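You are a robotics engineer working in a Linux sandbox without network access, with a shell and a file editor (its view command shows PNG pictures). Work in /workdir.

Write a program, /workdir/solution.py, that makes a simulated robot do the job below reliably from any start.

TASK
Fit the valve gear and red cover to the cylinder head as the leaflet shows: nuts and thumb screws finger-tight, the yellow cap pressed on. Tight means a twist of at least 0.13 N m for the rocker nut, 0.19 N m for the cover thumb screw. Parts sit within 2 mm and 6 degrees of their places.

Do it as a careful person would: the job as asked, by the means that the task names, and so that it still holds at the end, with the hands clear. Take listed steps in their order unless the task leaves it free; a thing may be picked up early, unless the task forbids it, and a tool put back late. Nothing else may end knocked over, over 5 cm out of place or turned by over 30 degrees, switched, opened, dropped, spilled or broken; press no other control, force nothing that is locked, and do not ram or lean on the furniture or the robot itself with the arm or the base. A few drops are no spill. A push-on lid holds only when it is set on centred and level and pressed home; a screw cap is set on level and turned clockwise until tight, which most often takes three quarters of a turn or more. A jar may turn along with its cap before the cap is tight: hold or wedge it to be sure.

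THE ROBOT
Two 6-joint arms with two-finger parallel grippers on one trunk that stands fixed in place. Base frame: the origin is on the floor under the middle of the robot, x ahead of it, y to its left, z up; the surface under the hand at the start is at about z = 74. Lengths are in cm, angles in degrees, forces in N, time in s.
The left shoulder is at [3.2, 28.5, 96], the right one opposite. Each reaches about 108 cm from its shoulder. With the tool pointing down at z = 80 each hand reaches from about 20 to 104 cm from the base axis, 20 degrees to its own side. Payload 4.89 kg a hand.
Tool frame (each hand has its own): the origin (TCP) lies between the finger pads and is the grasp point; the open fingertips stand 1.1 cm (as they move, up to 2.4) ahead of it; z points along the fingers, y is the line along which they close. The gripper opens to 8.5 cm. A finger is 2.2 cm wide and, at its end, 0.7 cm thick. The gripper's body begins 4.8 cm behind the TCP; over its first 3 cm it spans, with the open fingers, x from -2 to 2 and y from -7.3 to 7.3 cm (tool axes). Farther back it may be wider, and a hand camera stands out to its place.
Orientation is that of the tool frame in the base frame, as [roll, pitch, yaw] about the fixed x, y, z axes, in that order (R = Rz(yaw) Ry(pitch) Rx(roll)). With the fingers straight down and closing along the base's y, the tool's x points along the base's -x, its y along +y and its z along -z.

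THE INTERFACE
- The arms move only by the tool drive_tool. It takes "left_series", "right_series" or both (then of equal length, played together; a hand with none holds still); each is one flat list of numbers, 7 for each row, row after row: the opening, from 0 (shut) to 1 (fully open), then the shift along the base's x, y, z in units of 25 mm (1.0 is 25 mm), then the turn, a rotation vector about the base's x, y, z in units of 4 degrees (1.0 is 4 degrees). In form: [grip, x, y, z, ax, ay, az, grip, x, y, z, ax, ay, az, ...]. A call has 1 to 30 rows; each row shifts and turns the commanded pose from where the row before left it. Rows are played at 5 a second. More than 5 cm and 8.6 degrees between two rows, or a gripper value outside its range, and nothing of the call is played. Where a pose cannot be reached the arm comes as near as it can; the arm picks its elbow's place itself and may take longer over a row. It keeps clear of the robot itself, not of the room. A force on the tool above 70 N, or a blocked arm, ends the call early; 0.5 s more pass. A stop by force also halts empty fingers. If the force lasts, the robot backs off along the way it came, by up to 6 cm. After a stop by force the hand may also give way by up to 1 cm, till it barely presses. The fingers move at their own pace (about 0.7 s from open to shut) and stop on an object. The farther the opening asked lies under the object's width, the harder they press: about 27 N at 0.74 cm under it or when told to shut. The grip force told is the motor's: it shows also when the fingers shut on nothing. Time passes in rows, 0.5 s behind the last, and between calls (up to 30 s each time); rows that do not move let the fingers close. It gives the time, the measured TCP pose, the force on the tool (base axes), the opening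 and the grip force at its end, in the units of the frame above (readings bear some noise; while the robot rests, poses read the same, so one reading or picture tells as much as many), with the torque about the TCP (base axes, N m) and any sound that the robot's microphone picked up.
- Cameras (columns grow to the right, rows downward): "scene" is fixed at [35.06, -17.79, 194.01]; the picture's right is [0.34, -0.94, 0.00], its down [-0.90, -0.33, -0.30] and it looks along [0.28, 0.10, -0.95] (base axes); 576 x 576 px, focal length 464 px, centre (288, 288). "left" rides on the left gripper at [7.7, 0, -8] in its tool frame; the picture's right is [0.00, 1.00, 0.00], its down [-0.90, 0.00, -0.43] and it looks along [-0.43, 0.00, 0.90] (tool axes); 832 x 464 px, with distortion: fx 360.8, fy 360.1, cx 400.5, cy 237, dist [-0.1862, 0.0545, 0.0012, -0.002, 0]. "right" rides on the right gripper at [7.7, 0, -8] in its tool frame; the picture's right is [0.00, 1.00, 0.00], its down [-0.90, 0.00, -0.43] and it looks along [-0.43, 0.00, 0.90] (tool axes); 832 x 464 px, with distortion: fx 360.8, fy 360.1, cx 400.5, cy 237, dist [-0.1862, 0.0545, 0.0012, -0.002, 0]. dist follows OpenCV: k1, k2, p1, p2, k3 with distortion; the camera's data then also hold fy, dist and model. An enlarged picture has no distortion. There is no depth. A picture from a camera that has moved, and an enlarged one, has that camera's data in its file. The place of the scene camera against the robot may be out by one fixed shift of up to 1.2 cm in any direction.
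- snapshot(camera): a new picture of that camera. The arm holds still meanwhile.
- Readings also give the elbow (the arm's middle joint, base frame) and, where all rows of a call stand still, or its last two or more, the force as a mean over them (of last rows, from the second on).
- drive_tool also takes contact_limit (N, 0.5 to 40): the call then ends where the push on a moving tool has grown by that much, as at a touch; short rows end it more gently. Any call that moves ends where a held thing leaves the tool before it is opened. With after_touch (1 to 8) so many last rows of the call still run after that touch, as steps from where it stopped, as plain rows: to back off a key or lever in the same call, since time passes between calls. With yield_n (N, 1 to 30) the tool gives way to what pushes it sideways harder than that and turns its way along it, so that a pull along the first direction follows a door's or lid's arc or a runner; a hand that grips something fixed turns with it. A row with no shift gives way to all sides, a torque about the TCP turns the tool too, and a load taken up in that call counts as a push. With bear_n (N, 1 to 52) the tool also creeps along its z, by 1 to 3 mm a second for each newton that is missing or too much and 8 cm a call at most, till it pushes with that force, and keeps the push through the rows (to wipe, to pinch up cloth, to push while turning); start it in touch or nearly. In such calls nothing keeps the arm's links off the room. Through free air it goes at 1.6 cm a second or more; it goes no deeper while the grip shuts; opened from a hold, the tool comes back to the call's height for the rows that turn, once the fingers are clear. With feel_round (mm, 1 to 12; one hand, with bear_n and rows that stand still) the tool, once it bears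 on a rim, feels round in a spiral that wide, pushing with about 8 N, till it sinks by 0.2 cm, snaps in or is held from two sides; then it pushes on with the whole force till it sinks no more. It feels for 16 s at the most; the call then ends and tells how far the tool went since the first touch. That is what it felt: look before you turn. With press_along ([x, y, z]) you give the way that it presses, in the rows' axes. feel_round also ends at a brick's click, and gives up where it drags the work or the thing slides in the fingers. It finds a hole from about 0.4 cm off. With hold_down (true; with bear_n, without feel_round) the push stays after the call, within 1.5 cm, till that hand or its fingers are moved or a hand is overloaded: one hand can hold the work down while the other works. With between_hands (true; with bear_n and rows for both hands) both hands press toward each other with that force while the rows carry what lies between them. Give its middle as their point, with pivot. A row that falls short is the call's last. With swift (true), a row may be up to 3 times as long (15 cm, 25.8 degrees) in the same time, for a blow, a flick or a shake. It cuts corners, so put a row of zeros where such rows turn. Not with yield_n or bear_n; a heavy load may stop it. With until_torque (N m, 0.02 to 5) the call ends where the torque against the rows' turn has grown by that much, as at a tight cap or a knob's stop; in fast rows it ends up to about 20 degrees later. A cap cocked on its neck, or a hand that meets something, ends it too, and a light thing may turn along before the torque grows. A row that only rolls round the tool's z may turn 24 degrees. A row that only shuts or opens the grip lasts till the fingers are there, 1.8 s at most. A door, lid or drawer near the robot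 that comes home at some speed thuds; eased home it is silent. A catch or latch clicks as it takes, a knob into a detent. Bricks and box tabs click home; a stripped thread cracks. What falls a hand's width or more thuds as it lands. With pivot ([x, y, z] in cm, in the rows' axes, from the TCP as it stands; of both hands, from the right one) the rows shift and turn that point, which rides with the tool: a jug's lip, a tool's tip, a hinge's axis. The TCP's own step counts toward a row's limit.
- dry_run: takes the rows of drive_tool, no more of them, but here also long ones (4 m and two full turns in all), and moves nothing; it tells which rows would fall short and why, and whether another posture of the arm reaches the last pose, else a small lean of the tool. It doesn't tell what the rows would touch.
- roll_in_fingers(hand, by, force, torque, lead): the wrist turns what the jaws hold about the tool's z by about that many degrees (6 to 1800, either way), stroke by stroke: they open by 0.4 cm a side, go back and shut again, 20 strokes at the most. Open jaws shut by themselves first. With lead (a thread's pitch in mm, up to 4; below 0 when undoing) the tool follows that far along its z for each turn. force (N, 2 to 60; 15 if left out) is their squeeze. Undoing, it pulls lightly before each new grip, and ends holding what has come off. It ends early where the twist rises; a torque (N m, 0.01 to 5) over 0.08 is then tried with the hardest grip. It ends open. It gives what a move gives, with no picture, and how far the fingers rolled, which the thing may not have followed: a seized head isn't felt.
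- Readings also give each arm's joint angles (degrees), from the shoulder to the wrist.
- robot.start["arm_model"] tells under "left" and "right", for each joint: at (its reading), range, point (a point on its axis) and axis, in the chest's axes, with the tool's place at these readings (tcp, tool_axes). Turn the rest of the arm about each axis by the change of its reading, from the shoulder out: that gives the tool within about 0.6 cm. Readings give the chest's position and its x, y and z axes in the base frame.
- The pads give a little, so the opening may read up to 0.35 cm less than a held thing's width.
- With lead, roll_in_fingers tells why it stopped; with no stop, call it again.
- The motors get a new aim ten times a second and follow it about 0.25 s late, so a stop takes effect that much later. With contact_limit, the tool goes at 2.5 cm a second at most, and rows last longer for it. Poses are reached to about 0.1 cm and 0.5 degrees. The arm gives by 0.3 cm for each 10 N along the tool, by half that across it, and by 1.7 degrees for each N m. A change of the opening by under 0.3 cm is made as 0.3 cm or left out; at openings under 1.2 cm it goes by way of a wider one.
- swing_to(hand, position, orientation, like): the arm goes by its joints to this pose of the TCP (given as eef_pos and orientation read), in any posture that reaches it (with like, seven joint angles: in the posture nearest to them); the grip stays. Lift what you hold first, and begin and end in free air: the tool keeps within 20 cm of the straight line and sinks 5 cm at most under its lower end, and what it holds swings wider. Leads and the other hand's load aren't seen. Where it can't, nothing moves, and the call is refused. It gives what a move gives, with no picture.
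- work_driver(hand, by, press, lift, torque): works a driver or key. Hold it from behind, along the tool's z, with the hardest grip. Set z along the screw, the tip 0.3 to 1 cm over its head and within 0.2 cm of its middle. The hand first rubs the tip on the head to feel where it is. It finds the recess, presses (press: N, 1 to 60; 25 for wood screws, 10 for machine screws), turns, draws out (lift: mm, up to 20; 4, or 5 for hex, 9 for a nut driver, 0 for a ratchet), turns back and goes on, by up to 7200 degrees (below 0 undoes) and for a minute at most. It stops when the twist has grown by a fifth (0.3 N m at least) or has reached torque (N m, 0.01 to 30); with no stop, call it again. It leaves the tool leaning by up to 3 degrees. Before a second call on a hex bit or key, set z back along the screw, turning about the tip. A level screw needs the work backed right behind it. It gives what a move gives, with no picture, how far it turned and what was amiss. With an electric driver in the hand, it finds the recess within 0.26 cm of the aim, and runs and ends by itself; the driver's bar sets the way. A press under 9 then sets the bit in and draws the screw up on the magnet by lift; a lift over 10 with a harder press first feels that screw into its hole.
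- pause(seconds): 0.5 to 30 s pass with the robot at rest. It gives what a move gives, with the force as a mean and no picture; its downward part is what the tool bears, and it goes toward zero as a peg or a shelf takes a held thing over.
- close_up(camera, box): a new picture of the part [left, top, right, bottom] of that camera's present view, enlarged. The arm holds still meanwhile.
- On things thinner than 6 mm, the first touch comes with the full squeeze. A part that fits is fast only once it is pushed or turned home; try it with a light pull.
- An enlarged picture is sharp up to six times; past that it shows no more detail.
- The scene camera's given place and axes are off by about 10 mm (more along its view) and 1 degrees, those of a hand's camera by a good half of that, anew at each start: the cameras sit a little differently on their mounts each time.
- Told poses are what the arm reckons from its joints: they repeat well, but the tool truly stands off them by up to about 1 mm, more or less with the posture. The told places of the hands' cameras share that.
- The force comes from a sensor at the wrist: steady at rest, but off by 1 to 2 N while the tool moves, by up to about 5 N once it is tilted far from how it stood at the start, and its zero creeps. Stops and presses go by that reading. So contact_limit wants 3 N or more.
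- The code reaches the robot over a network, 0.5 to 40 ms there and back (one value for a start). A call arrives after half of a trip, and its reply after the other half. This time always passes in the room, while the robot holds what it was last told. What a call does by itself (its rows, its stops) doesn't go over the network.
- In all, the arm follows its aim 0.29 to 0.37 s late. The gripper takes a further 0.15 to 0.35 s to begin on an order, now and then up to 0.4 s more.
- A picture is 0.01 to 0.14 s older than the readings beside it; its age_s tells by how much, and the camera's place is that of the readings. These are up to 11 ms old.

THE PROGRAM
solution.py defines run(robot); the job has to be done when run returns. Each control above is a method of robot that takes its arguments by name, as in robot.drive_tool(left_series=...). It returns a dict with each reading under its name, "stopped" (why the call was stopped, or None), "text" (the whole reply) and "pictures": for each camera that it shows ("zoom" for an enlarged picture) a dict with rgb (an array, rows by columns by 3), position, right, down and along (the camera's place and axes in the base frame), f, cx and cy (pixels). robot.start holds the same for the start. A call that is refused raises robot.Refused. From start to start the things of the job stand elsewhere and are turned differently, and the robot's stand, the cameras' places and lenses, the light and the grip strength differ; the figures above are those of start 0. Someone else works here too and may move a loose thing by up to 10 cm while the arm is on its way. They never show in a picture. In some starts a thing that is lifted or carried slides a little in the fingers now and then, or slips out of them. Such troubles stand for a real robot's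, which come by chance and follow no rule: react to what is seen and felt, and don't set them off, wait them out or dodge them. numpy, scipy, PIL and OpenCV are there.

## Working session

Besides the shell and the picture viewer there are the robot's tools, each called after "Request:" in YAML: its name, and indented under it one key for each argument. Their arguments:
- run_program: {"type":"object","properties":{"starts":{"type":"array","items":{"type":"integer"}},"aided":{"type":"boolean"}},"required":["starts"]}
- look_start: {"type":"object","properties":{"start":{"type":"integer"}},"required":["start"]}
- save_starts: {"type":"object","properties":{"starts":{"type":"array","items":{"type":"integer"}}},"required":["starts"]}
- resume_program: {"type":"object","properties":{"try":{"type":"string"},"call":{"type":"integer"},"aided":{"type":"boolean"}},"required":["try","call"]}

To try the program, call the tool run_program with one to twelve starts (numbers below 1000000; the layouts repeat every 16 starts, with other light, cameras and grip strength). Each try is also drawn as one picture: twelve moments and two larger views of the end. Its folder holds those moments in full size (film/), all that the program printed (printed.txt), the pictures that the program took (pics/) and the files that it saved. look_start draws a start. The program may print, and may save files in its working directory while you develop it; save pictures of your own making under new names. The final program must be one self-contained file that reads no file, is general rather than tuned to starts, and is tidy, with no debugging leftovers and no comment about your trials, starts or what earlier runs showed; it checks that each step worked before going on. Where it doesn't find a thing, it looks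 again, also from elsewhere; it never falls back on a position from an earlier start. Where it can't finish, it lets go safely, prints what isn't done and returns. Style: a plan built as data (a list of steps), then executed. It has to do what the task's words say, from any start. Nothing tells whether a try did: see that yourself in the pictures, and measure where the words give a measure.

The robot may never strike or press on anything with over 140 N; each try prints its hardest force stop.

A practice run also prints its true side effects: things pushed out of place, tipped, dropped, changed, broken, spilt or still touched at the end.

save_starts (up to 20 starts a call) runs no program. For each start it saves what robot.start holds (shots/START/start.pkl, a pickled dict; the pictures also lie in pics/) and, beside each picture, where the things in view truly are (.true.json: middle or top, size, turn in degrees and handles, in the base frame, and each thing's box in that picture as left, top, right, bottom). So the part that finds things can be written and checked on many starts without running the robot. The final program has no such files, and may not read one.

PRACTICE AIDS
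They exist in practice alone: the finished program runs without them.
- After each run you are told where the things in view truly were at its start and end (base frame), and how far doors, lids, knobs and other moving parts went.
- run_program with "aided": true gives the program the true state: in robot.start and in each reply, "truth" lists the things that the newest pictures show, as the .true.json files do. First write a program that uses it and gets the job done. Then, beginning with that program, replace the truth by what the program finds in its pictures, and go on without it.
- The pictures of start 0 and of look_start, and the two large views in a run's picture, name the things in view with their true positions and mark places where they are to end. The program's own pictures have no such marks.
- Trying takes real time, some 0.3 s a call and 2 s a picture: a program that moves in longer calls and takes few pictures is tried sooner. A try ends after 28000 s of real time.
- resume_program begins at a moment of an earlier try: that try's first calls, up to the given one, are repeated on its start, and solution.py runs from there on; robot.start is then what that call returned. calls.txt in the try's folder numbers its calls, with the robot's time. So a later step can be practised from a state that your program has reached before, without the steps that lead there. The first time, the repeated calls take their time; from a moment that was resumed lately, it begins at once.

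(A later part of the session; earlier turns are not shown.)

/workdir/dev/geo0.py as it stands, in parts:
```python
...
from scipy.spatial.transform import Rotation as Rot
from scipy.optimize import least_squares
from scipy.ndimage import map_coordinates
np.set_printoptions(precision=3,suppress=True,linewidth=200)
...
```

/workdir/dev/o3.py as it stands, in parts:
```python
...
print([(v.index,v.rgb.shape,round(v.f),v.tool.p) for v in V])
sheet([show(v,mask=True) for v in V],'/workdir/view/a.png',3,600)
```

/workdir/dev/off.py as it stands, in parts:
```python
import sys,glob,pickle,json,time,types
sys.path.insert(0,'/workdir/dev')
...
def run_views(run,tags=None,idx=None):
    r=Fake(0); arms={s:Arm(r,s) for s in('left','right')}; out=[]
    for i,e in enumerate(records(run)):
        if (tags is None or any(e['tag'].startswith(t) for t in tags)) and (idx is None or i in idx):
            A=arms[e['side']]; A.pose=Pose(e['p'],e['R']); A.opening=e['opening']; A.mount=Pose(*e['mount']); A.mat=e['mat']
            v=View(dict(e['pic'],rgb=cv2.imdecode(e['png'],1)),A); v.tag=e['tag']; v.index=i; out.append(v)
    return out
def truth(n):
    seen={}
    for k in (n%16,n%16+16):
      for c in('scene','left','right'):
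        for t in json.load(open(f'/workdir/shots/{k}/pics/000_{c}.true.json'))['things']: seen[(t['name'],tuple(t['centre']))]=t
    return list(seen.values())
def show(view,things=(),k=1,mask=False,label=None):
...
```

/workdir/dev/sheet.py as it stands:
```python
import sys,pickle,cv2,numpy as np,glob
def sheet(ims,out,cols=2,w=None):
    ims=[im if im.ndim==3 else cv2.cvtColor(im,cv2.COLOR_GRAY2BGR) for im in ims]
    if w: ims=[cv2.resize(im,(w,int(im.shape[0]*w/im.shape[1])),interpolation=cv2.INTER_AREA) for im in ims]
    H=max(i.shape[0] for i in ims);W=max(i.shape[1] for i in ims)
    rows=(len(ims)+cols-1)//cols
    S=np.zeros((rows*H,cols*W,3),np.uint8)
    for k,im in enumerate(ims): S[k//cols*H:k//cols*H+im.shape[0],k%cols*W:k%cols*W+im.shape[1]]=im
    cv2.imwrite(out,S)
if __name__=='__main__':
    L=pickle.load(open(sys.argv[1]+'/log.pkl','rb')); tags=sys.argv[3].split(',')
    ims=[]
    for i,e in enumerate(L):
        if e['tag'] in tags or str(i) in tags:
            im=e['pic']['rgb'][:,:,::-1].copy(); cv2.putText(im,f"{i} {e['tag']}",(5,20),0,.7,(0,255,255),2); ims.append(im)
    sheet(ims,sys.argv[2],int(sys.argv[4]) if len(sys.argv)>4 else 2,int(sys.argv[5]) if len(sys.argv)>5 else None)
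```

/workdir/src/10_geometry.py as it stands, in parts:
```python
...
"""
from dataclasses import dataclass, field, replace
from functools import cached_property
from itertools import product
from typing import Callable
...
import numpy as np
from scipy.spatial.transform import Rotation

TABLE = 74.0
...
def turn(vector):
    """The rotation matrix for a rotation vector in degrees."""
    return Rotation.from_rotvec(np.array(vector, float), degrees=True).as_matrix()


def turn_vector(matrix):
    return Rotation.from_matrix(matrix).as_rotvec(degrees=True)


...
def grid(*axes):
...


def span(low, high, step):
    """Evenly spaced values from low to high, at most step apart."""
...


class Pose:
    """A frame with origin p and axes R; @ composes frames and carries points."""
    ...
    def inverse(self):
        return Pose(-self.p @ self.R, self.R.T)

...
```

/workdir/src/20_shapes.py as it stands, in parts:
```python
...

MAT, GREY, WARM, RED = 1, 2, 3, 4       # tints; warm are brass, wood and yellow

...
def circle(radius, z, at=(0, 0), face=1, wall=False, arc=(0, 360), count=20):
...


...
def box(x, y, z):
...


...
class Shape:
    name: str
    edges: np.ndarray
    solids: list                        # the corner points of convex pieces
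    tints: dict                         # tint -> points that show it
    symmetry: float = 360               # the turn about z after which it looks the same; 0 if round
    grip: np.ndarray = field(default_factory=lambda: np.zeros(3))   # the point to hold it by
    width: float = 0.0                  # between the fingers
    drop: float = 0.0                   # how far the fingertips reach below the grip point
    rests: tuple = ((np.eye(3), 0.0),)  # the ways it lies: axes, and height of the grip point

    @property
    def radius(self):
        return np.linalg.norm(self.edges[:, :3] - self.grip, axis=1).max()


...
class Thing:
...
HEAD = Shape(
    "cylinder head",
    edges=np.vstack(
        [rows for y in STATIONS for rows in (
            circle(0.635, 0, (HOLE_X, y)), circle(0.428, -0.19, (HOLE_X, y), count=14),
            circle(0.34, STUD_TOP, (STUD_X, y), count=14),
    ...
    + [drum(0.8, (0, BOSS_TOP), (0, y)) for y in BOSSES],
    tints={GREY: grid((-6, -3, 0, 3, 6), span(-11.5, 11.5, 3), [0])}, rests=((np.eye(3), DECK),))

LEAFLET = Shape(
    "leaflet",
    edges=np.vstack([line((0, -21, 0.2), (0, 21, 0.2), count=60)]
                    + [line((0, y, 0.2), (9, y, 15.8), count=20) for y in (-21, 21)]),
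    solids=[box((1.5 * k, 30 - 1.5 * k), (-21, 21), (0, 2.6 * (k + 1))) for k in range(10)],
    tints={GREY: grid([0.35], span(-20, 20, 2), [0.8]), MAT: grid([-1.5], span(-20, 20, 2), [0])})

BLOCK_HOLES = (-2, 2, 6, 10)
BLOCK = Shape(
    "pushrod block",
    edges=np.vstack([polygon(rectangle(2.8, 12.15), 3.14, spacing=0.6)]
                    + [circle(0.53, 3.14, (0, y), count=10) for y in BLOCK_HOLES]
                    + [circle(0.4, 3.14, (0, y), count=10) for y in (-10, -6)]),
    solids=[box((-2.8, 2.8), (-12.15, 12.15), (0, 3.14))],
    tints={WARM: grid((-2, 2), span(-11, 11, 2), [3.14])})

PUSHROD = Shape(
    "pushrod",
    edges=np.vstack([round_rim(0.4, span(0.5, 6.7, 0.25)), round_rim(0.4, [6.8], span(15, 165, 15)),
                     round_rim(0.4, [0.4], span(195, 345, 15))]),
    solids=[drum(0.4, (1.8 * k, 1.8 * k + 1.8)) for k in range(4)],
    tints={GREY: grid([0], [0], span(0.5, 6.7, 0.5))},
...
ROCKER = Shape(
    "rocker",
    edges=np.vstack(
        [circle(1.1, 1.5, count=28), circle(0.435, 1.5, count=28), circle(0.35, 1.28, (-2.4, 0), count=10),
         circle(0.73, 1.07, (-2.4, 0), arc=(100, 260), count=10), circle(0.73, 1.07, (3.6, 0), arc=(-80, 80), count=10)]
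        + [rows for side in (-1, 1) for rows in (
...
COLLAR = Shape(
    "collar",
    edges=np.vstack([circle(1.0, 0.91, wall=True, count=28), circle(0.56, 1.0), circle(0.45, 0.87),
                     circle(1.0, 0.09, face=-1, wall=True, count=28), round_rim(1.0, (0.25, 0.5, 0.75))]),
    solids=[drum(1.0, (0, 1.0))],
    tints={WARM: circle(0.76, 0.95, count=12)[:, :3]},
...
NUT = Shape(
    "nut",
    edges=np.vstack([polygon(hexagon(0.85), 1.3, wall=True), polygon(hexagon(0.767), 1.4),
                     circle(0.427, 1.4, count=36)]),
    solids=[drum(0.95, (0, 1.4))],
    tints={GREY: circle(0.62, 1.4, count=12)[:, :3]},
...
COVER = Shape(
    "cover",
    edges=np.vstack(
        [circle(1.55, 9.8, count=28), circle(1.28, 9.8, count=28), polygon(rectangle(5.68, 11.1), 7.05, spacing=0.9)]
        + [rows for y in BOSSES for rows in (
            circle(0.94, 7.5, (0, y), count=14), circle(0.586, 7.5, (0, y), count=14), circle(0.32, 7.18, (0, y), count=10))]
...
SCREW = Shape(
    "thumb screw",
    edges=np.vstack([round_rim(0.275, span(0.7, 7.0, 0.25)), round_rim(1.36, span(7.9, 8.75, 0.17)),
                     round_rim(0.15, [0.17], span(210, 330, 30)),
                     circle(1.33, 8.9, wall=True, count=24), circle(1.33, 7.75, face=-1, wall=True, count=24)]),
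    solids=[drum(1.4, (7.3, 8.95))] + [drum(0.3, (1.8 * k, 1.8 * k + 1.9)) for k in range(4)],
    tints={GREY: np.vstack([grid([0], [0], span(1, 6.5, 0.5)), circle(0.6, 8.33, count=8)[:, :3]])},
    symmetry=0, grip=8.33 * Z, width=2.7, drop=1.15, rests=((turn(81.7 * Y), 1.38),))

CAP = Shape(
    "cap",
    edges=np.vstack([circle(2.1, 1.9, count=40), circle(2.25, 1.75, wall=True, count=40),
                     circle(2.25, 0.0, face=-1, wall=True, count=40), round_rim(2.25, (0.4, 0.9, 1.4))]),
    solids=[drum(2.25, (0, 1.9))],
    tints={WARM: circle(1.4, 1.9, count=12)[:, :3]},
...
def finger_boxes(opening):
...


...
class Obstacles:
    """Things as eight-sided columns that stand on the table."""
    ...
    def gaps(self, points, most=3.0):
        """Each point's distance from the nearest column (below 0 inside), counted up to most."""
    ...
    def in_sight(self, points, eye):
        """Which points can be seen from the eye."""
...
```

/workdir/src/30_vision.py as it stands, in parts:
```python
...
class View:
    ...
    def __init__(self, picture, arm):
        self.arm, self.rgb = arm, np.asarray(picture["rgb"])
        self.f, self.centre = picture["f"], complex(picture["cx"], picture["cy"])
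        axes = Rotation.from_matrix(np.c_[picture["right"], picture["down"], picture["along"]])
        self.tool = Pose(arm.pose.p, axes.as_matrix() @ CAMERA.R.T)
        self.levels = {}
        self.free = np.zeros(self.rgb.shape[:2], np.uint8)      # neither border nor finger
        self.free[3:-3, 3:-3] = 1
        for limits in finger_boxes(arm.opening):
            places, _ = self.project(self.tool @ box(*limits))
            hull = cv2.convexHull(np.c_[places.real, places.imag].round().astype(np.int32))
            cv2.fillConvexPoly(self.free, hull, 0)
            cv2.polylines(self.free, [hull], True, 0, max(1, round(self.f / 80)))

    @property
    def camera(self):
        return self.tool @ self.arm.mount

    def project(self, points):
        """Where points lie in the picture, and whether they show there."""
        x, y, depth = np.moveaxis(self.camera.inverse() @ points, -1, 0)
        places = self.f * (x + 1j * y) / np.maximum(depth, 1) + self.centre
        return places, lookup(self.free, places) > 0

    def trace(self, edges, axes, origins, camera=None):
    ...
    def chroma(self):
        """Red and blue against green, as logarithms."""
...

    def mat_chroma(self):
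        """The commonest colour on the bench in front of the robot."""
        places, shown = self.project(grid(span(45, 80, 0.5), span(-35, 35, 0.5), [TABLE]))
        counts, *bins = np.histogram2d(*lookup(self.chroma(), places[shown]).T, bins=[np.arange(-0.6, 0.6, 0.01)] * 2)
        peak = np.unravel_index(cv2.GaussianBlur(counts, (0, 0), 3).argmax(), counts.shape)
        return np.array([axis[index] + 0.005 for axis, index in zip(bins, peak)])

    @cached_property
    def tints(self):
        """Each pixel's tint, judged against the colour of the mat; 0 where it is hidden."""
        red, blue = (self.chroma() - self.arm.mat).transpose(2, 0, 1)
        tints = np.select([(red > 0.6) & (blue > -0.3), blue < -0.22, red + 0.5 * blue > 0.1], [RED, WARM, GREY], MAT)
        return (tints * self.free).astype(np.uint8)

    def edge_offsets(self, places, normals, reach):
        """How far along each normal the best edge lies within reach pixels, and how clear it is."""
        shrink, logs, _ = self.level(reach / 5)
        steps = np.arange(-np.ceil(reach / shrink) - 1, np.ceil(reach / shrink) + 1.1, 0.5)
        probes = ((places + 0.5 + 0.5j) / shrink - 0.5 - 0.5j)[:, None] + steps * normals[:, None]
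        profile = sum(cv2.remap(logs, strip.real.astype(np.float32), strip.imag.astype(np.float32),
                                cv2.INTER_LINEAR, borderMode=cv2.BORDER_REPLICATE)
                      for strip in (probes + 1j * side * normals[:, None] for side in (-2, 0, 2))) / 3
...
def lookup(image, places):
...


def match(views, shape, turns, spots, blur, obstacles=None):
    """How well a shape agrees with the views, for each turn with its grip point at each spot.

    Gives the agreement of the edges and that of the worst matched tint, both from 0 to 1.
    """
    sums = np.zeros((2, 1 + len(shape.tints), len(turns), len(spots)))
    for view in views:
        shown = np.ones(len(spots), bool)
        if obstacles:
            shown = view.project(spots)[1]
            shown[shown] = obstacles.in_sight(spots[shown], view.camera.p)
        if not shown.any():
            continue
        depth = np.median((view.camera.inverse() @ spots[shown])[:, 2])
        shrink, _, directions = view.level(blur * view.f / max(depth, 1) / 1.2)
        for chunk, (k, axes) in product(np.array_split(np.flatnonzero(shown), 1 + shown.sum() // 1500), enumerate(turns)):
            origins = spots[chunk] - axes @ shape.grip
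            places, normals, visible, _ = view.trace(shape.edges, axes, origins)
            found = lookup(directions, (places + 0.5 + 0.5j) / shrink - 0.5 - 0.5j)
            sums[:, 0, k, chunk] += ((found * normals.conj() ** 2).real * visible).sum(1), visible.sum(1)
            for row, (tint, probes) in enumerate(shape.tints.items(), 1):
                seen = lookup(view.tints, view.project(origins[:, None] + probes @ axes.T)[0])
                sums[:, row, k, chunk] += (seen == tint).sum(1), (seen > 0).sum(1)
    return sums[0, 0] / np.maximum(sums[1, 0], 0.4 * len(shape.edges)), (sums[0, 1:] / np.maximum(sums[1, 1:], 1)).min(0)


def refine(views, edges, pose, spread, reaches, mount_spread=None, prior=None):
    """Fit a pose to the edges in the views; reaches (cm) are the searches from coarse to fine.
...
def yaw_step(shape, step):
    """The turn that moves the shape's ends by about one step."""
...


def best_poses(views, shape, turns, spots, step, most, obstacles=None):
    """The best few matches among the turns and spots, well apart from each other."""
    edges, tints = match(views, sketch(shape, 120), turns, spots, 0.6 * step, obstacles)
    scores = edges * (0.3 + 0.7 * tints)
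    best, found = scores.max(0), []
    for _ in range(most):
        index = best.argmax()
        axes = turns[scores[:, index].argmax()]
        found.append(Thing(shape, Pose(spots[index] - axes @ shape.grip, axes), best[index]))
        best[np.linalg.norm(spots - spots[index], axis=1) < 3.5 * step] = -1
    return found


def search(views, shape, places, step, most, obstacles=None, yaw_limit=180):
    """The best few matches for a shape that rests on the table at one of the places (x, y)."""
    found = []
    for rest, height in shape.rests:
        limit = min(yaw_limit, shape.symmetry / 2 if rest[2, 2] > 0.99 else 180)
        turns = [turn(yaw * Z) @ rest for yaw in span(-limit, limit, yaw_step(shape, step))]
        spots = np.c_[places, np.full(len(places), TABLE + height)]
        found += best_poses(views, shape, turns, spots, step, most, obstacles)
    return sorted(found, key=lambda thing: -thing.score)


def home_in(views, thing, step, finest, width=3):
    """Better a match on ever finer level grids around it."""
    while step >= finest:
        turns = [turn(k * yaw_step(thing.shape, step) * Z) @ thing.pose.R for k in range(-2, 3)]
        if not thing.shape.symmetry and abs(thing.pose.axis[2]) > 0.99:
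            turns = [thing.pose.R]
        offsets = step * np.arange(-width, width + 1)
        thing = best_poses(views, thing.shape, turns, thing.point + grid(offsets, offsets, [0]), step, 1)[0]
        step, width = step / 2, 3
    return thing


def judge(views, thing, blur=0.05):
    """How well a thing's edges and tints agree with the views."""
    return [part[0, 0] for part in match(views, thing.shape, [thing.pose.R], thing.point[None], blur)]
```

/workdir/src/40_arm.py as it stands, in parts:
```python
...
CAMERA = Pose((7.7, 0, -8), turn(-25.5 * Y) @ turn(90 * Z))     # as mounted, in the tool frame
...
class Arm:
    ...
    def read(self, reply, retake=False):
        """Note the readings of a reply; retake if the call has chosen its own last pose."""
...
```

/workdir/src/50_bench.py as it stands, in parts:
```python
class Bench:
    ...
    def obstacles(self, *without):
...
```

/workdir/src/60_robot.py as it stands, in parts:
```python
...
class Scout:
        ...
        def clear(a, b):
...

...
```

```bash
cd /workdir; python - <<'E'
import re
p='src/30_vision.py'; s=open(p).read()
s=s.replace('''        self.free[3:-3, 3:-3] = 1
        for limits in finger_boxes(arm.opening):
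            places, _ = self.project(self.tool @ box(*limits))
            hull = cv2.convexHull(np.c_[places.real, places.imag].round().astype(np.int32))
            cv2.fillConvexPoly(self.free, hull, 0)
            cv2.polylines(self.free, [hull], True, 0, max(1, round(self.f / 80)))
''','''        self.free[3:-3, 3:-3] = 1
        self.hide([self.tool @ box(*limits) for limits in finger_boxes(arm.opening)], self.f / 80)

    def hide(self, solids, border):
        for corners in solids:
            places, _ = self.project(corners)
            hull = cv2.convexHull(np.c_[places.real, places.imag].round().astype(np.int32))
            cv2.fillConvexPoly(self.free, hull, 0)
            cv2.polylines(self.free, [hull], True, 0, max(1, round(border)))

    def without(self, things):
        """The same view with some things blanked out."""
        view = copy(self)
        view.free = self.free.copy()
        view.hide([thing.pose @ solid for thing in things for solid in thing.shape.solids], self.f / 150)
        return view
''')
s=s.replace('''    @cached_property
    def tints(self):
        """Each pixel's tint, judged against the colour of the mat; 0 where it is hidden."""
        red, blue = (self.chroma() - self.arm.mat).transpose(2, 0, 1)
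        tints = np.select([(red > 0.6) & (blue > -0.3), blue < -0.22, red + 0.5 * blue > 0.1], [RED, WARM, GREY], MAT)
        return (tints * self.free).astype(np.uint8)
''','''    def tints(self, points):
        """The tint that shows at each point, judged against the colour of the mat; 0 where it is hidden."""
        if "tints" not in self.cache:
            red, blue = (self.chroma() - self.arm.mat).transpose(2, 0, 1)
            kinds = [(red > 0.6) & (blue > -0.3), blue < -0.22, red + 0.5 * blue > 0.1]
            self.cache["tints"] = np.select(kinds, [RED, WARM, GREY], MAT).astype(np.uint8)
        places, shown = self.project(points)
        return lookup(self.cache["tints"], places) * shown
''')
s=s.replace("self.levels","self.cache")
s=s.replace("def match(views, shape, turns, spots, blur, obstacles=None):","def match(views, shape, turns, spots, blur):")
s=s.replace('''        shown = np.ones(len(spots), bool)
        if obstacles:
            shown = view.project(spots)[1]
            shown[shown] = obstacles.in_sight(spots[shown], view.camera.p)
''','''        shown = np.any([view.project(spots + 0.6 * shape.radius * side)[1] for side in (0 * X, X, Y, -X, -Y)], 0)
''')
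s=s.replace("seen = lookup(view.tints, view.project(origins[:, None] + probes @ axes.T)[0])","seen = view.tints(origins[:, None] + probes @ axes.T)")
s=s.replace(", most, obstacles=None):",", most):").replace(", 0.6 * step, obstacles)",", 0.6 * step)").replace("step, most, obstacles=None, yaw_limit","step, most, yaw_limit").replace("spots, step, most, obstacles)","spots, step, most)")
s=s.replace('''def home_in(views, thing, step, finest, width=3):
    """Better a match on ever finer level grids around it."""''','''def home_in(views, thing, step, finest, width=3, heights=(0,)):
    """Better a match on ever finer grids around it."""''')
s=s.replace("grid(offsets, offsets, [0]), step, 1)[0]\n        step, width = step / 2, 3","grid(offsets, offsets, heights), step, 1)[0]\n        step, width, heights = step / 2, 3, np.divide(heights, 2)")
# mount fit
s=s.replace('''def judge(views''','''def fit_mount(views, head):
    """Fit the camera's mount and the head's pose to where each view by itself puts the head."""
    arm, marks, sightings = views[0].arm, box((-6, 6), (-12, 12), (0, 3)), []
    for view in views:
        own = home_in([view], head, 0.4, 0.2, 10, (-1.2, 0, 1.2))
        own.pose = refine([view], HEAD.edges, own.pose, (1, 1, 1, 0.7, 0.7, 2), (0.4, 0.3, 0.2, 0.1))
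        if judge([view], own)[0] > 0.4:
            sightings.append((view, view.project(own.pose @ marks)[0]))
    if len(sightings) < 5:
        return False

    def misfit(values):
        arm.mount = CAMERA @ Pose(values[:3], turn(values[3:6]))
        head.pose = Pose(values[6:9], turn(values[9] * Z))
        errors = [(view.project(head.pose @ marks)[0] - places) * 250 / view.f for view, places in sightings]
        return np.r_[np.concatenate(errors).view(float), values[:6]]

    misfit(least_squares(misfit, np.r_[np.zeros(6), head.pose.p, head.pose.yaw], loss="soft_l1", diff_step=1e-4).x)
    head.pose = refine(views, HEAD.edges, head.pose, (1, 1, 1, 0, 0, 2), (0.2, 0.1, 0.06, 0.04, 0.04), (0.5,) * 6)
    return np.median([judge([view], head)[0] for view in views]) > 0.55


def judge(views''')
s=s.replace(", diff_step=1e-4","")
open(p,'w').write(s)
p='src/10_geometry.py'; s=open(p).read()
s=s.replace("from dataclasses import","from copy import copy\nfrom dataclasses import").replace("from functools import cached_property\n","").replace("from scipy.spatial","from scipy.optimize import least_squares\nfrom scipy.spatial")
open(p,'w').write(s)
E
cat > dev/o4.py <<'E'
from off import *
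for run in sys.argv[1:]:
    O=run_views(run,['over'])[-1]; O.arm.mat=O.mat_chroma()
    g=search([O], HEAD, grid(span(45, 92, 0.6), span(-30, 30, 0.6)), 0.6, 8, yaw_limit=45)
    head=max((home_in([O],t,.3,.15,5) for t in g),key=lambda t:t.score); head.pose=refine([O], HEAD.edges, head.pose, (1, 1, 0.7, 0, 0, 3), (0.4, 0.3, 0.2))
    V=run_views(run,['cal'])
    for side in('left','right'):
        v=[x for x in V if x.arm.side==side][:11]; v[0].arm.mount=CAMERA; t0=time.time()
        ok=fit_mount(v,head); m=CAMERA.inverse()@v[0].arm.mount
        print(run,side,ok,m.p,turn_vector(m.R),head.pose.p,round(head.pose.yaw,2),np.array([judge([x],head)[0] for x in v]).min().round(2),round(time.time()-t0,1))
E
cd dev; python o4.py 015_start6 015_start11 015_start5 016_start15 015_start1
```

```text
015_start6 left True [-0.17 -0.81 -0.89] [0.16 0.17 0.37] [62.   -8.05 79.82] -0.06 0.6 3.6
015_start6 right True [ 0.01 -0.08 -0.47] [-0.22  0.54 -0.06] [61.97 -7.96 79.79] 0.15 0.54 4.0
015_start11 left True [-0.31 -0.42  0.07] [ 0.04  0.47 -0.  ] [72.01 -2.98 79.8 ] 0.12 0.6 3.4
015_start11 right True [0.95 0.44 1.92] [-0.82  0.01 -0.39] [71.99 -3.   79.76] -0.06 0.58 3.0
015_start5 left True [-0.01  0.21 -0.81] [-0.08  0.44  0.34] [56.96 -8.02 79.77] 0.2 0.58 3.3
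015_start5 right True [-0.73  0.68  0.02] [-0.32  0.09  0.95] [56.97 -8.   79.74] -0.76 0.53 2.8
016_start15 left True [-0.14 -0.07 -1.35] [-0.25 -0.53 -0.39] [ 62.05 -13.02  79.84] -0.29 0.57 2.2
016_start15 right True [-0.41 -0.01  0.2 ] [ 0.14 -0.34  0.39] [ 61.94 -13.08  79.76] -0.13 0.57 2.4
015_start1 left True [ 0.24 -0.01  0.18] [-0.11  0.5  -0.38] [61.96 -8.05 79.83] 0.22 0.61 2.3
015_start1 right True [-0.47  0.01  1.28] [-1.02  0.71 -0.99] [62.02 -7.99 79.73] 0.35 0.59 2.5
```

```bash
cd /workdir; cat > dev/o5.py <<'E'
from off import *
CELL=.25; XS,YS=span(28,112,CELL),span(-68,68,CELL); CELLS=grid(XS,YS)
def load(run):
    V=run_views(run,['survey']); p,R=pickle.load(open(f'/workdir/runs/{run}/head.pkl','rb'))
    return V,Thing(HEAD,Pose(p,R))
RUNS=sorted([os.path.basename(os.path.dirname(f)) for f in glob.glob('/workdir/runs/01[4-7]*/head.pkl')],key=lambda r:int(r.split('start')[1]))
def ortho(V,h=.6):
    P=np.c_[CELLS,np.full(len(CELLS),TABLE+h)]; best=np.full(len(P),1e9); im=np.zeros((len(P),3),np.uint8)
    for v in V:
        u,s=v.project(P); d=np.linalg.norm(P[:,:2]-v.camera.p[:2],axis=1); k=s&(d<best); best[k]=d[k]; im[k]=lookup(v.rgb,u[k])[:,::-1]
    return im.reshape(len(XS),len(YS),3)[::-1,::-1].copy()
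if __name__=='__main__':
    sheet([cv2.putText(ortho(load(r)[0]),r[9:],(5,20),0,.7,(0,255,255),2) for r in RUNS],'/workdir/view/a.png',3)
E
sed -i 's/^import sys,glob/import os,sys,glob/' dev/off.py; cd dev; python o5.py
```

```text
(no output)
```

View /workdir/view/a.png

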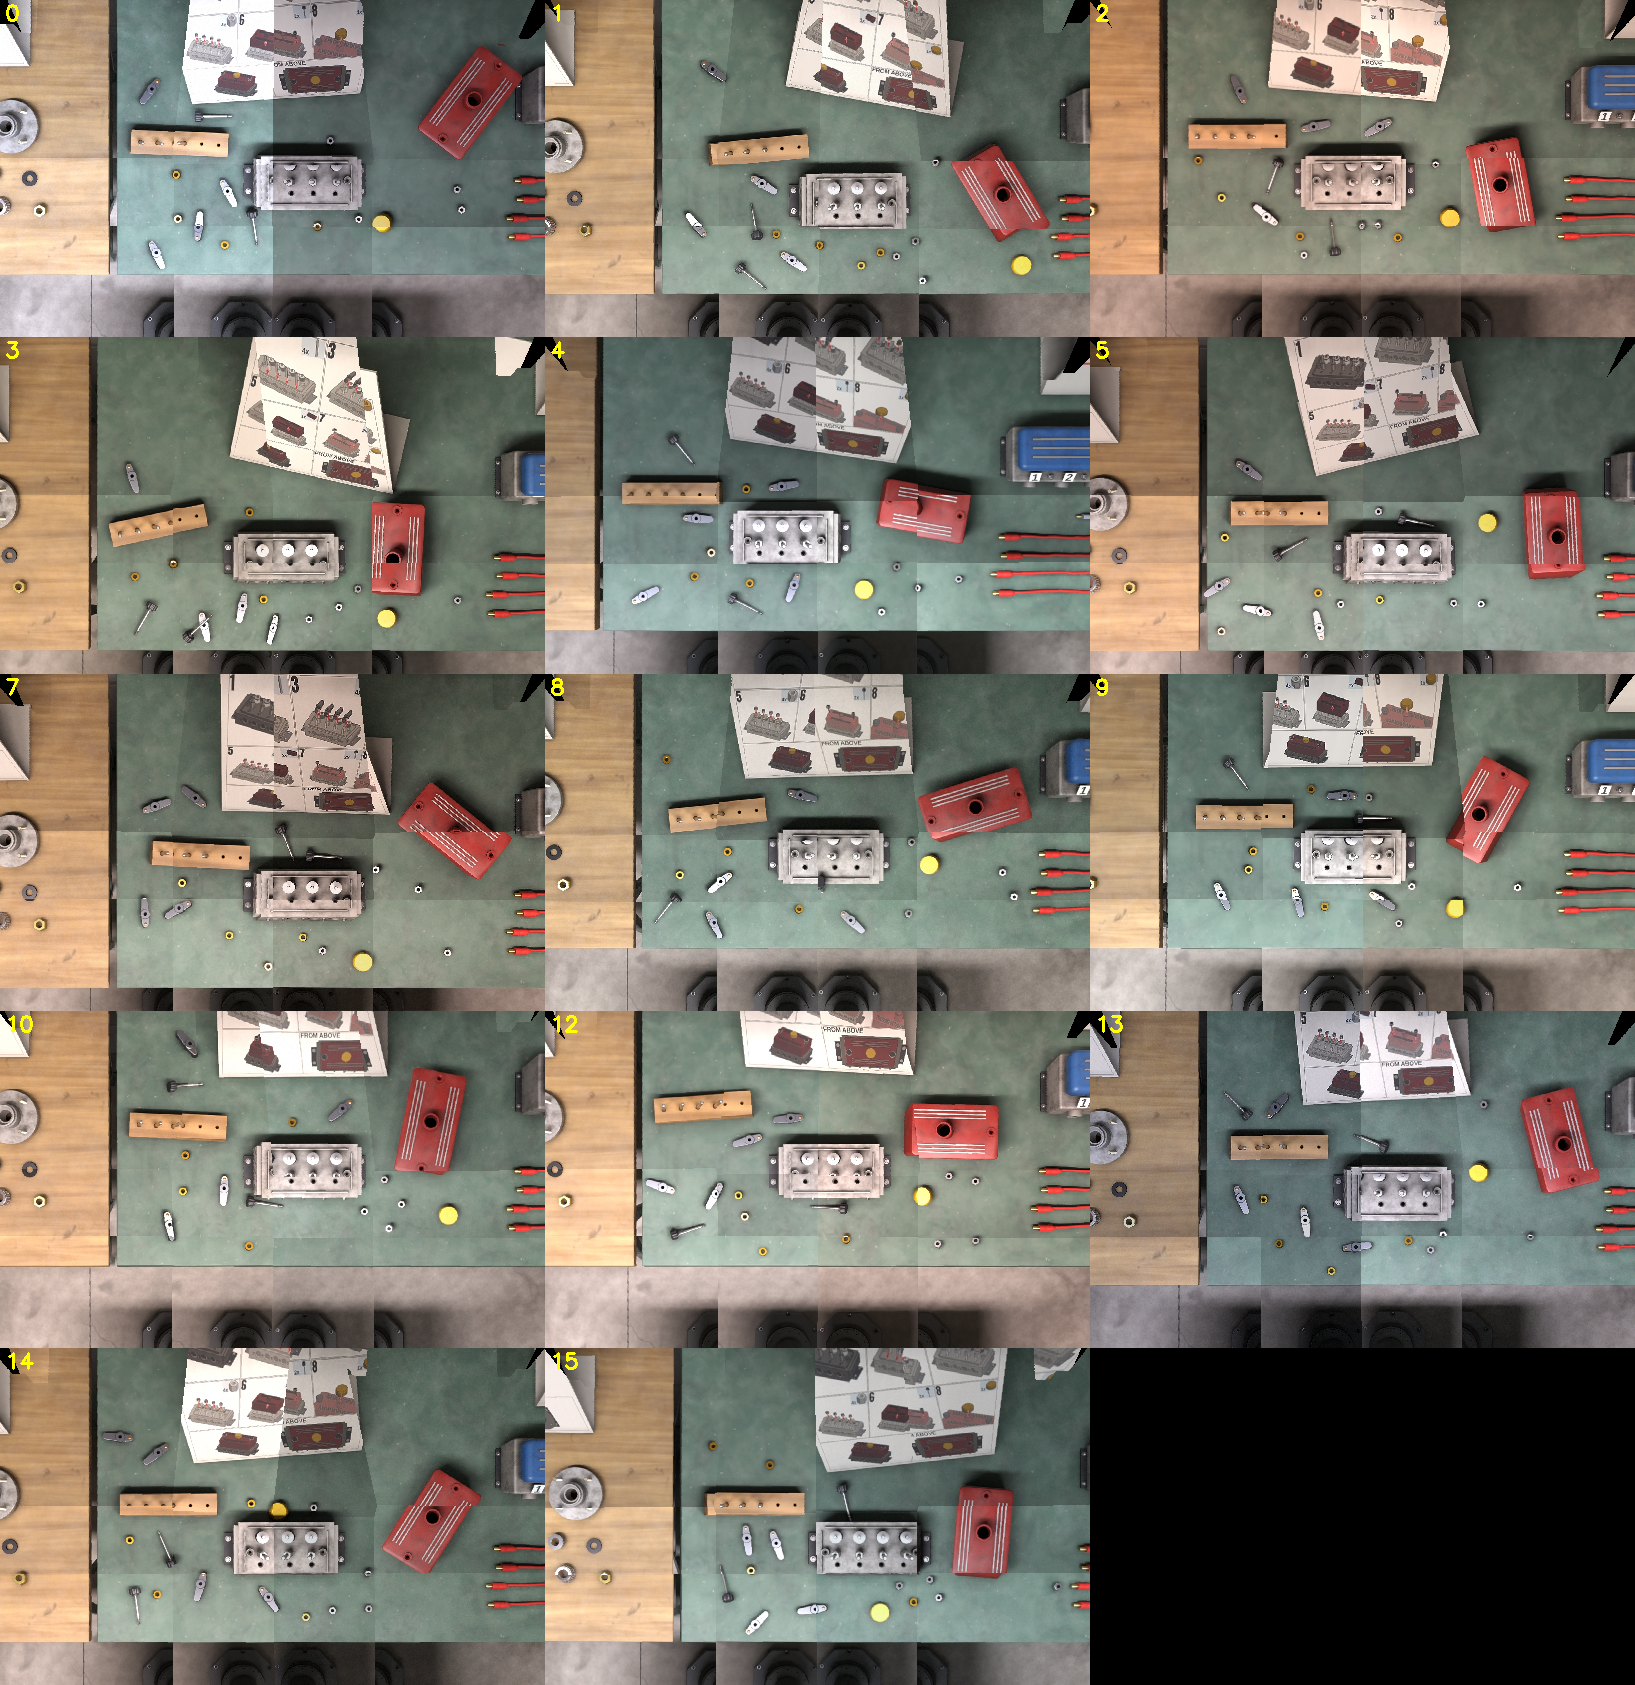

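```bash
cd /workdir/dev; cat > o6.py <<'E'
from o5 import *
def crops(run,pt,size=7,n=5,tags=('survey','cal'),things=()):
    V=run_views(run,tags); out=[]
    for v in V:
        u,s=v.project(np.array([pt],float))
        if s[0]:
            d=(v.camera.inverse()@np.array(pt,float))[2]; r=int(size*v.f/d); k=150/r
            im=show(v,things,k); c=u[0]*k
            M=np.float32([[1,0,150-c.real],[0,1,150-c.imag]]); out.append(cv2.putText(cv2.warpAffine(im,M,(300,300)),str(v.index),(5,20),0,.7,(0,255,255),2))
    return (out[::max(1,len(out)//n)]+[np.zeros((300,300,3),np.uint8)]*n)[:n]
if __name__=='__main__':
    sheet(crops('015_start8',(59.5,-1,78))+crops('014_start3',(39.5,19,75))+crops('015_start9',(75,-3,75))+crops('014_start10',(64,3,75)),'/workdir/view/a.png',5)
E
python o6.py
```

```text
(no output)
```

View /workdir/view/a.png

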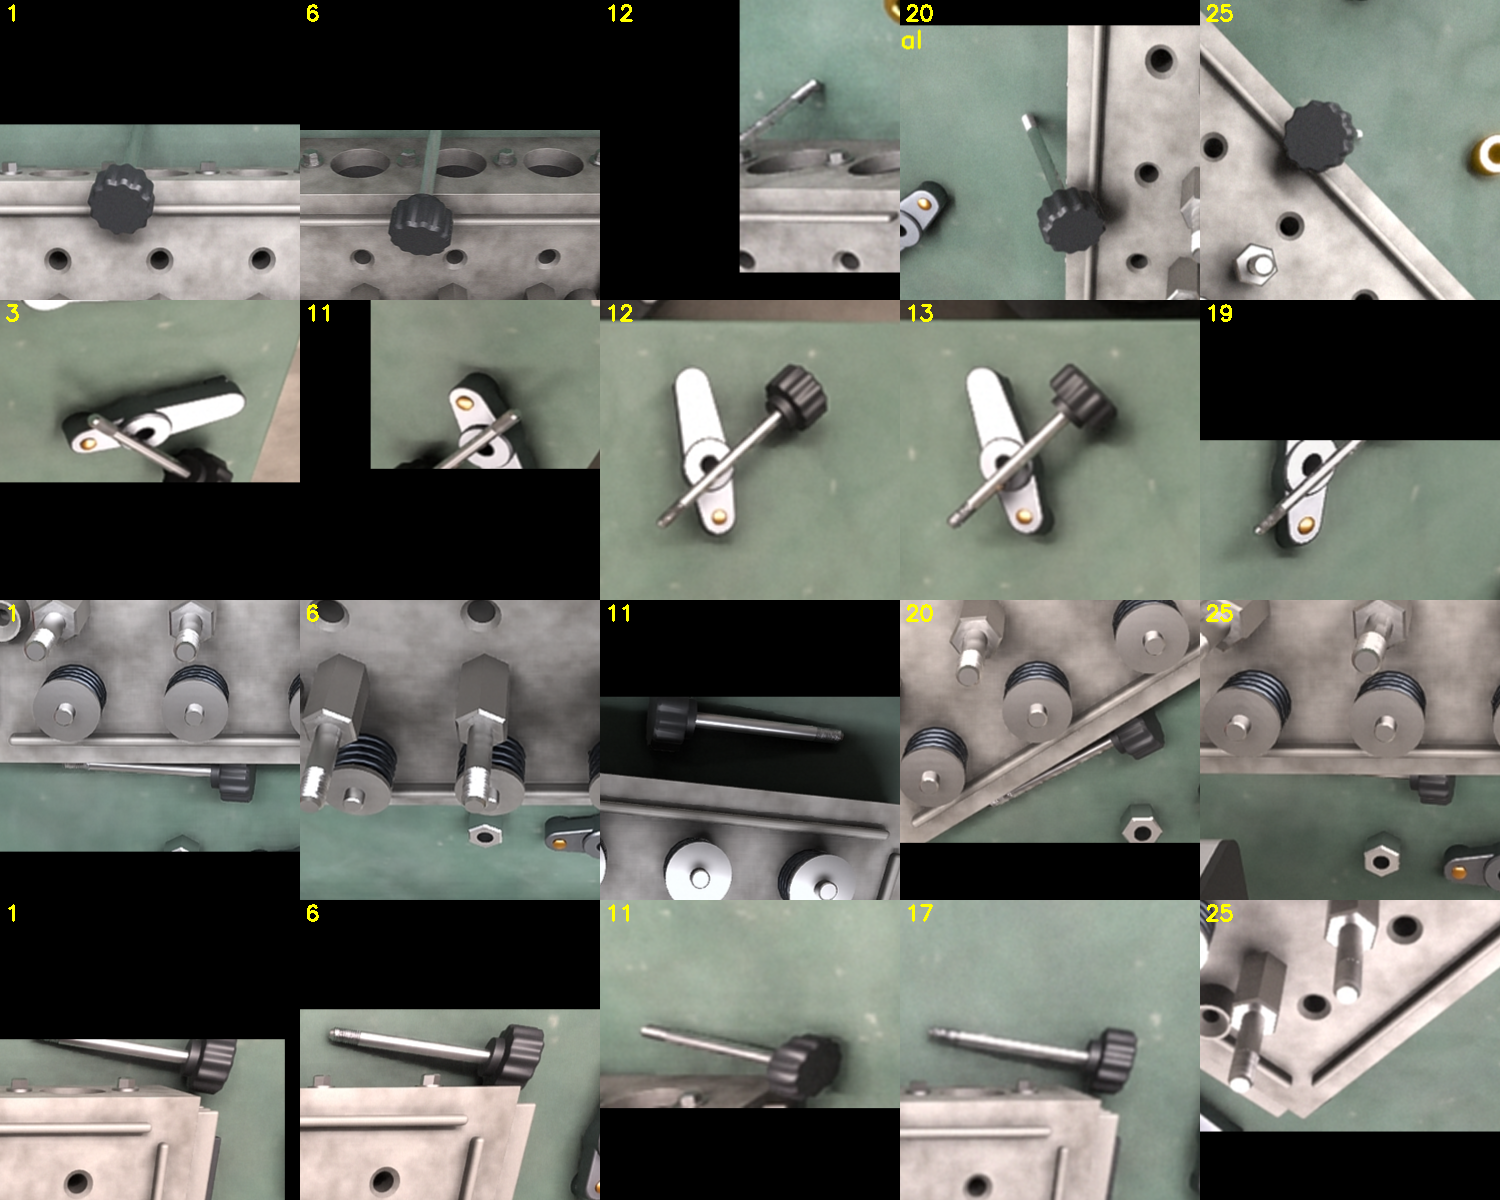

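```bash
cd /workdir; python - <<'E'
p='src/20_shapes.py'; s=open(p).read()
s=s.replace("MAT, GREY, WARM, RED = 1, 2, 3, 4       # tints; warm are brass, wood and yellow","MAT, GREY, WARM, RED, DARK, OTHER = 1, 2, 4, 8, 16, 32      # tints; warm are brass, wood and yellow")
s=s.replace('''BLOCK_HOLES = (-2, 2, 6, 10)''','''BLOCK_HOLES = (-10, -6, -2, 2, 6, 10)''')
s=s.replace('''                    + [circle(0.53, 3.14, (0, y), count=10) for y in BLOCK_HOLES]
                    + [circle(0.4, 3.14, (0, y), count=10) for y in (-10, -6)]),''','''                    + [circle(0.47, 3.14, (0, y), count=6) for y in BLOCK_HOLES]),''')
s=s.replace('''    tints={WARM: grid((-2, 2), span(-11, 11, 2), [3.14])})''','''    tints={WARM: grid((-2, 2), span(-11, 11, 2), [3.14])}, symmetry=180, grip=3.14 * Z, rests=((np.eye(3), 3.14),))''')
s=s.replace('''    tints={GREY: np.vstack([grid([0], [0], span(1, 6.5, 0.5)), circle(0.6, 8.33, count=8)[:, :3]])},
    symmetry=0, grip=8.33 * Z, width=2.7, drop=1.15, rests=((turn(81.7 * Y), 1.38),))''','''    tints={DARK: circle(0.6, 8.33, count=8)[:, :3]},
    symmetry=0, grip=8.33 * Z, width=2.7, drop=1.15,
    rests=tuple((turn(lean * Y), max(1.38, 0.18 + 8.33 * np.cos(np.radians(lean)))) for lean in (81.7, 93, 104, *range(70, 10, -9))))''')
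open(p,'w').write(s)
p='src/30_vision.py'; s=open(p).read()
s=s.replace('''            kinds = [(red > 0.6) & (blue > -0.3), blue < -0.22, red + 0.5 * blue > 0.1]
            self.cache["tints"] = np.select(kinds, [RED, WARM, GREY], MAT).astype(np.uint8)
''','''            kinds = [(red > 0.6) & (blue > -0.3), blue < -0.22, (blue > 0.35) | (red < -0.3), red + 0.5 * blue > 0.1]
            tints = np.select(kinds, [RED, WARM, OTHER, GREY], MAT).astype(np.uint8)
            green = cv2.GaussianBlur(self.rgb[..., 1], (0, 0), max(1, self.f / 800))
            tints[(tints == GREY) & (green < 0.7 * np.median(green))] |= DARK
            self.cache["tints"] = tints
''')
s=s.replace("(seen == tint).sum(1)","(seen & tint > 0).sum(1)")
s=s.replace('''def search(views, shape, places, step, most, yaw_limit=180):
    """The best few matches for a shape that rests on the table at one of the places (x, y)."""
    found = []
    for rest, height in shape.rests:
        limit = min(yaw_limit, shape.symmetry / 2 if rest[2, 2] > 0.99 else 180)
        turns = [turn(yaw * Z) @ rest for yaw in span(-limit, limit, yaw_step(shape, step))]
        spots = np.c_[places, np.full(len(places), TABLE + height)]
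        found += best_poses(views, shape, turns, spots, step, most)
    return sorted(found, key=lambda thing: -thing.score)
''','''def tint_share(views, tint, points):
    """The share of the views of each point that show this tint there; nan where there is none."""
    seen = np.array([view.tints(points) for view in views])
    with np.errstate(invalid="ignore"):
        return (seen & tint > 0).sum(0) / (seen > 0).sum(0)


def search(views, shape, xs, ys, most, allowed=None):
    """The best few matches for a shape that rests on the table, on a grid of places."""
    step, found = xs[1] - xs[0], []
    for rest, height in shape.rests:
        spots = grid(xs, ys, [TABLE + height])
        tinted = (tint_share(views, next(iter(shape.tints)), spots) > 0.55).reshape(len(xs), len(ys))
        spots = spots[binary_dilation(tinted, np.ones((3, 3)), 2).ravel()]
        if allowed:
            spots = spots[allowed(spots)]
        if len(spots):
            limit = min(shape.swing, shape.symmetry / 2 if rest[2, 2] > 0.99 else 180)
            turns = [turn(yaw * Z) @ rest for yaw in span(-limit, limit, yaw_step(shape, step))]
            found += best_poses(views, shape, turns, spots, step, most)
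    return sorted(found, key=lambda thing: -thing.score)[:most]
''')
open(p,'w').write(s)
p='src/20_shapes.py'; s=open(p).read()
s=s.replace('''    grip: np.ndarray = field''','''    swing: float = 180                  # how far it may stand turned from the robot's heading
    grip: np.ndarray = field''')
s=s.replace("span(-11.5, 11.5, 3), [0])}, rests=","span(-11.5, 11.5, 3), [0])}, swing=45, rests=")
s=s.replace("MAT: grid([-1.5], span(-20, 20, 2), [0])})","MAT: grid([-1.5], span(-20, 20, 2), [0])}, swing=45)")
open(p,'w').write(s)
p='src/10_geometry.py'; s=open(p).read()
s=s.replace("from scipy.optimize","from scipy.ndimage import binary_dilation\nfrom scipy.optimize")
open(p,'w').write(s)
E
cat > dev/o7.py <<'E'
from o5 import *
def hullmask(V):
    xs,ys=span(28,115,1),span(-70,70,1)
    m=(tint_share(V,MAT,grid(xs,ys,[TABLE]))>.5).reshape(len(xs),len(ys)).astype(np.uint8)
    m=cv2.morphologyEx(m,cv2.MORPH_OPEN,np.ones((4,4)),anchor=(1,1))
    c=max(cv2.findContours(m,cv2.RETR_EXTERNAL,cv2.CHAIN_APPROX_SIMPLE)[0],key=cv2.contourArea)
    h=cv2.convexHull(c)[:,0]; from scipy.spatial import ConvexHull
    eq=ConvexHull(np.c_[xs[h[:,1]],ys[h[:,0]]]).equations
    return lambda P:(P[:,:2]@eq[:,:2].T+eq[:,2]).max(1)
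for run in RUNS:
    n=int(run.split('start')[1])
    if sys.argv[1:] and str(n) not in sys.argv[1:]: continue
    V,head=load(run); out=hullmask(V); things=[head]; txt=[]; t0=time.time()
    for shape,step,cnt,most in((LEAFLET,.9,1,4),(COVER,.8,1,4),(BLOCK,.7,1,4),(CAP,.35,1,3),(SCREW,.3,2,10),(ROCKER,.3,4,10),(COLLAR,.25,4,8),(NUT,.2,4,10)):
        ob=Obstacles(things); W=V if shape in(LEAFLET,COVER,SCREW) else [v.without(things) for v in V]; t1=time.time()
        c=search(W,shape,span(28,115,step),span(-70,70,step),most,lambda P:(out(P)<1)&(ob.gaps(P)>0))
        c=[home_in(W,t,step/2,.07) for t in c]
        for t in c:
            t.pose=refine(W,shape.edges,t.pose,[.3,.3,.1 if shape is not SCREW else .5]+([0,0,5] if shape is not SCREW else [8,8,8]),[step,.15,.1]); t.score,t.tint=judge(W,t,.1)
        c.sort(key=lambda t:-t.score*(.3+.7*t.tint)); keep=[]
        for t in c:
            if all(np.linalg.norm(t.point-u.point)>1.5 for u in keep): keep.append(t)
        things+=keep[:cnt]
        txt.append(shape.name[-6:]+' '+' '.join(f"{t.score*100:.0f}/{t.tint*9.9:.0f}" for t in keep[:cnt])+' ['+' '.join(f"{t.score*100:.0f}/{t.tint*9.9:.0f}" for t in keep[cnt:cnt+1])+']')
        if shape is BLOCK:
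            b=keep[0]; txt.append('rods '+' '.join(f"{100*judge(V,Thing(PUSHROD,b.pose@Pose((0,y,.6))),.1)[0]:.0f}" for y in BLOCK_HOLES))
    err=[]
    for t in truth(n):
        if t['name']=='pushrod': continue
        d=min(np.linalg.norm((u.pose@(.6*X if u.shape is ROCKER else 0*X))[:2]-t['centre'][:2]) for u in things)
        err.append(d)
    print(n,' | '.join(txt),'err',np.round(max(err),2),round(time.time()-t0),flush=True)
    pickle.dump([(t.shape.name,t.pose.p,t.pose.R) for t in things],open(f'/workdir/view/things{n}.pkl','wb'))
E
cd dev; (python o7.py 0 1 2 3 4 5 7 > /tmp/a.txt 2>&1 &  python o7.py 8 9 10 12 13 14 15 > /tmp/b.txt 2>&1; wait); cat /tmp/a.txt /tmp/b.txt
```

```text
Still running in the background as job /tmp/bash_jobs.1000/91263b18dba9 (pid 3234).
```

```bash
cat /tmp/a.txt /tmp/b.txt; top -bn1 | head -12
```

```text
0 eaflet 98/10 [67/9] | cover 88/10 [48/9] |  block 85/6 [52/6] | rods 4 7 36 38 38 31 | cap 93/10 [] |  screw 66/8 48/10 [44/10] | rocker 82/6 81/5 85/2 73/0 [54/0] | collar 89/8 84/7 84/6 86/5 [33/5] | nut 83/10 81/10 80/10 80/10 [50/10] err 14.94 255
8 eaflet 99/10 [64/9] | cover 87/10 [50/9] |  block 86/7 [61/6] | rods 5 10 33 39 42 33 | cap 91/10 [] |  screw 66/6 40/10 [38/9] | rocker 78/6 82/4 84/2 84/2 [48/0] | collar 88/10 80/10 88/8 85/7 [29/4] | nut 85/10 85/10 80/10 77/10 [49/10] err 0.12 290
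top - 19:54:19 up  1:28,  0 users,  load average: 2.06, 1.87, 1.29
Tasks: 84 total, 3 running, 81 sleep, 0 d-sleep, 0 stopped, 0 zombie
%Cpu(s): 97.8 us,  2.2 sy,  0.0 ni,  0.0 id,  0.0 wa,  0.0 hi,  0.0 si,  0.0 st 
MiB Mem :   3984.7 total,   2929.4 free,    979.6 used,    300.9 buff/cache     
MiB Swap:      0.0 total,      0.0 free,      0.0 used.   3005.2 avail Mem 

  PID USER      PR  NI    VIRT    RES    SHR S  %CPU  %MEM     TIME+ COMMAND
 3240 agent     20   0  862344 396820  57920 R 102.2   9.7   9:28.83 python3.13
 3239 agent     20   0  846528 381336  57784 R  92.5   9.3   9:22.23 python3.13
   15 root      20   0       0      0      0 I   4.9   0.0   0:00.79 rcu_preem+
  442 root      20   0   22296  16652   5612 S   4.9   0.4   0:39.51 python3.13
    1 root      10 -10   65916  13492  10132 S   0.0   0.3   0:37.19 process_a+
```

```bash
kill -- -$(cat /tmp/bash_jobs.1000/91263b18dba9/pid); cd /workdir/dev; python - <<'E'
s=open('o7.py').read()
s=s.replace("lambda P:(out(P)<1)&(ob.gaps(P)>0))","lambda P:cnt_((out(P)<1)&(ob.gaps(P)>0))); t2=time.time()")
s=s.replace("for run in RUNS:","N=[]\ndef cnt_(m): N.append(int(m.sum())); return m\nfor run in RUNS:")
s=s.replace("        things+=keep[:cnt]\n","        things+=keep[:cnt]\n        if os.environ.get('P'): print(shape.name,N,round(t2-t1,1),round(time.time()-t2,1),flush=True); N.clear()\n")
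open('o7.py','w').write(s)
E
export OMP_NUM_THREADS=1 OPENBLAS_NUM_THREADS=1; P=1 timeout 400 python o7.py 0
```

```text
leaflet [2291] 8.5 1.5
cover [960] 1.4 0.7
pushrod block [537] 1.6 0.9
cap [868] 0.3 0.5
thumb screw [3129, 3144, 3144, 3064, 3161, 3262, 4311, 3912, 4590, 4761] 205.6 0.6
rocker [6295] 12.5 0.5
collar [1010] 0.2 0.2
nut [10199] 1.9 0.3
0 eaflet 98/10 [67/9] | cover 88/10 [48/9] |  block 85/6 [52/6] | rods 4 7 36 38 38 31 | cap 93/10 [] |  screw 66/8 48/10 [44/10] | rocker 82/6 81/5 85/2 73/0 [54/0] | collar 89/8 84/7 84/6 86/5 [33/5] | nut 83/10 81/10 80/10 80/10 [50/10] err 14.94 237
```

```bash
cd /workdir/dev; cat > o8.py <<'E'
from o5 import *
ims=[]
for n in (0,8,9,13):
    V,head=load([r for r in RUNS if r.endswith(f'start{n}')][0])
    im=ortho(V,1.4)
    for h,col in((1.4,(0,0,255)),(4.5,(255,0,0)),(7.7,(0,255,255))):
        s=tint_share(V,DARK,np.c_[CELLS,np.full(len(CELLS),TABLE+h)]).reshape(len(XS),len(YS))[::-1,::-1]
        im[s>.7]=col
    ims.append(cv2.resize(im,None,fx=1.5,fy=1.5))
sheet(ims,'/workdir/view/a.png',2)
E
python o8.py; python - <<'E'
import sys; sys.path.insert(0,'/workdir/dev')
from off import *
print([(t['name'],t['centre']) for t in truth(0) if 'nut' in t['name'] or 'coll' in t['name']])
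print([(n,p) for n,p,R in pickle.load(open('/workdir/view/things0.pkl','rb')) if n in('nut','collar')])
E
```

```text
[('pivot collar', [68.5, 24.1, 74.5]), ('pivot collar', [50.9, 11.9, 74.5]), ('pivot collar', [57.5, 23.6, 74.5]), ('pivot collar', [55.5, -11.2, 74.5]), ('rocker nut', [77.0, -14.4, 74.7]), ('rocker nut', [64.8, -45.9, 74.7]), ('rocker nut', [57.6, -21.3, 74.7])]
[('collar', array([68.43, 24.02, 74.01])), ('collar', array([57.44, 23.53, 73.98])), ('collar', array([ 55.46, -11.24,  74.01])), ('collar', array([50.82, 11.89, 74.03])), ('nut', array([ 76.94, -14.42,  73.92])), ('nut', array([ 57.5 , -21.38,  73.96])), ('nut', array([ 64.69, -46.01,  74.03])), ('nut', array([ 59.71, -47.15,  74.06]))]
```

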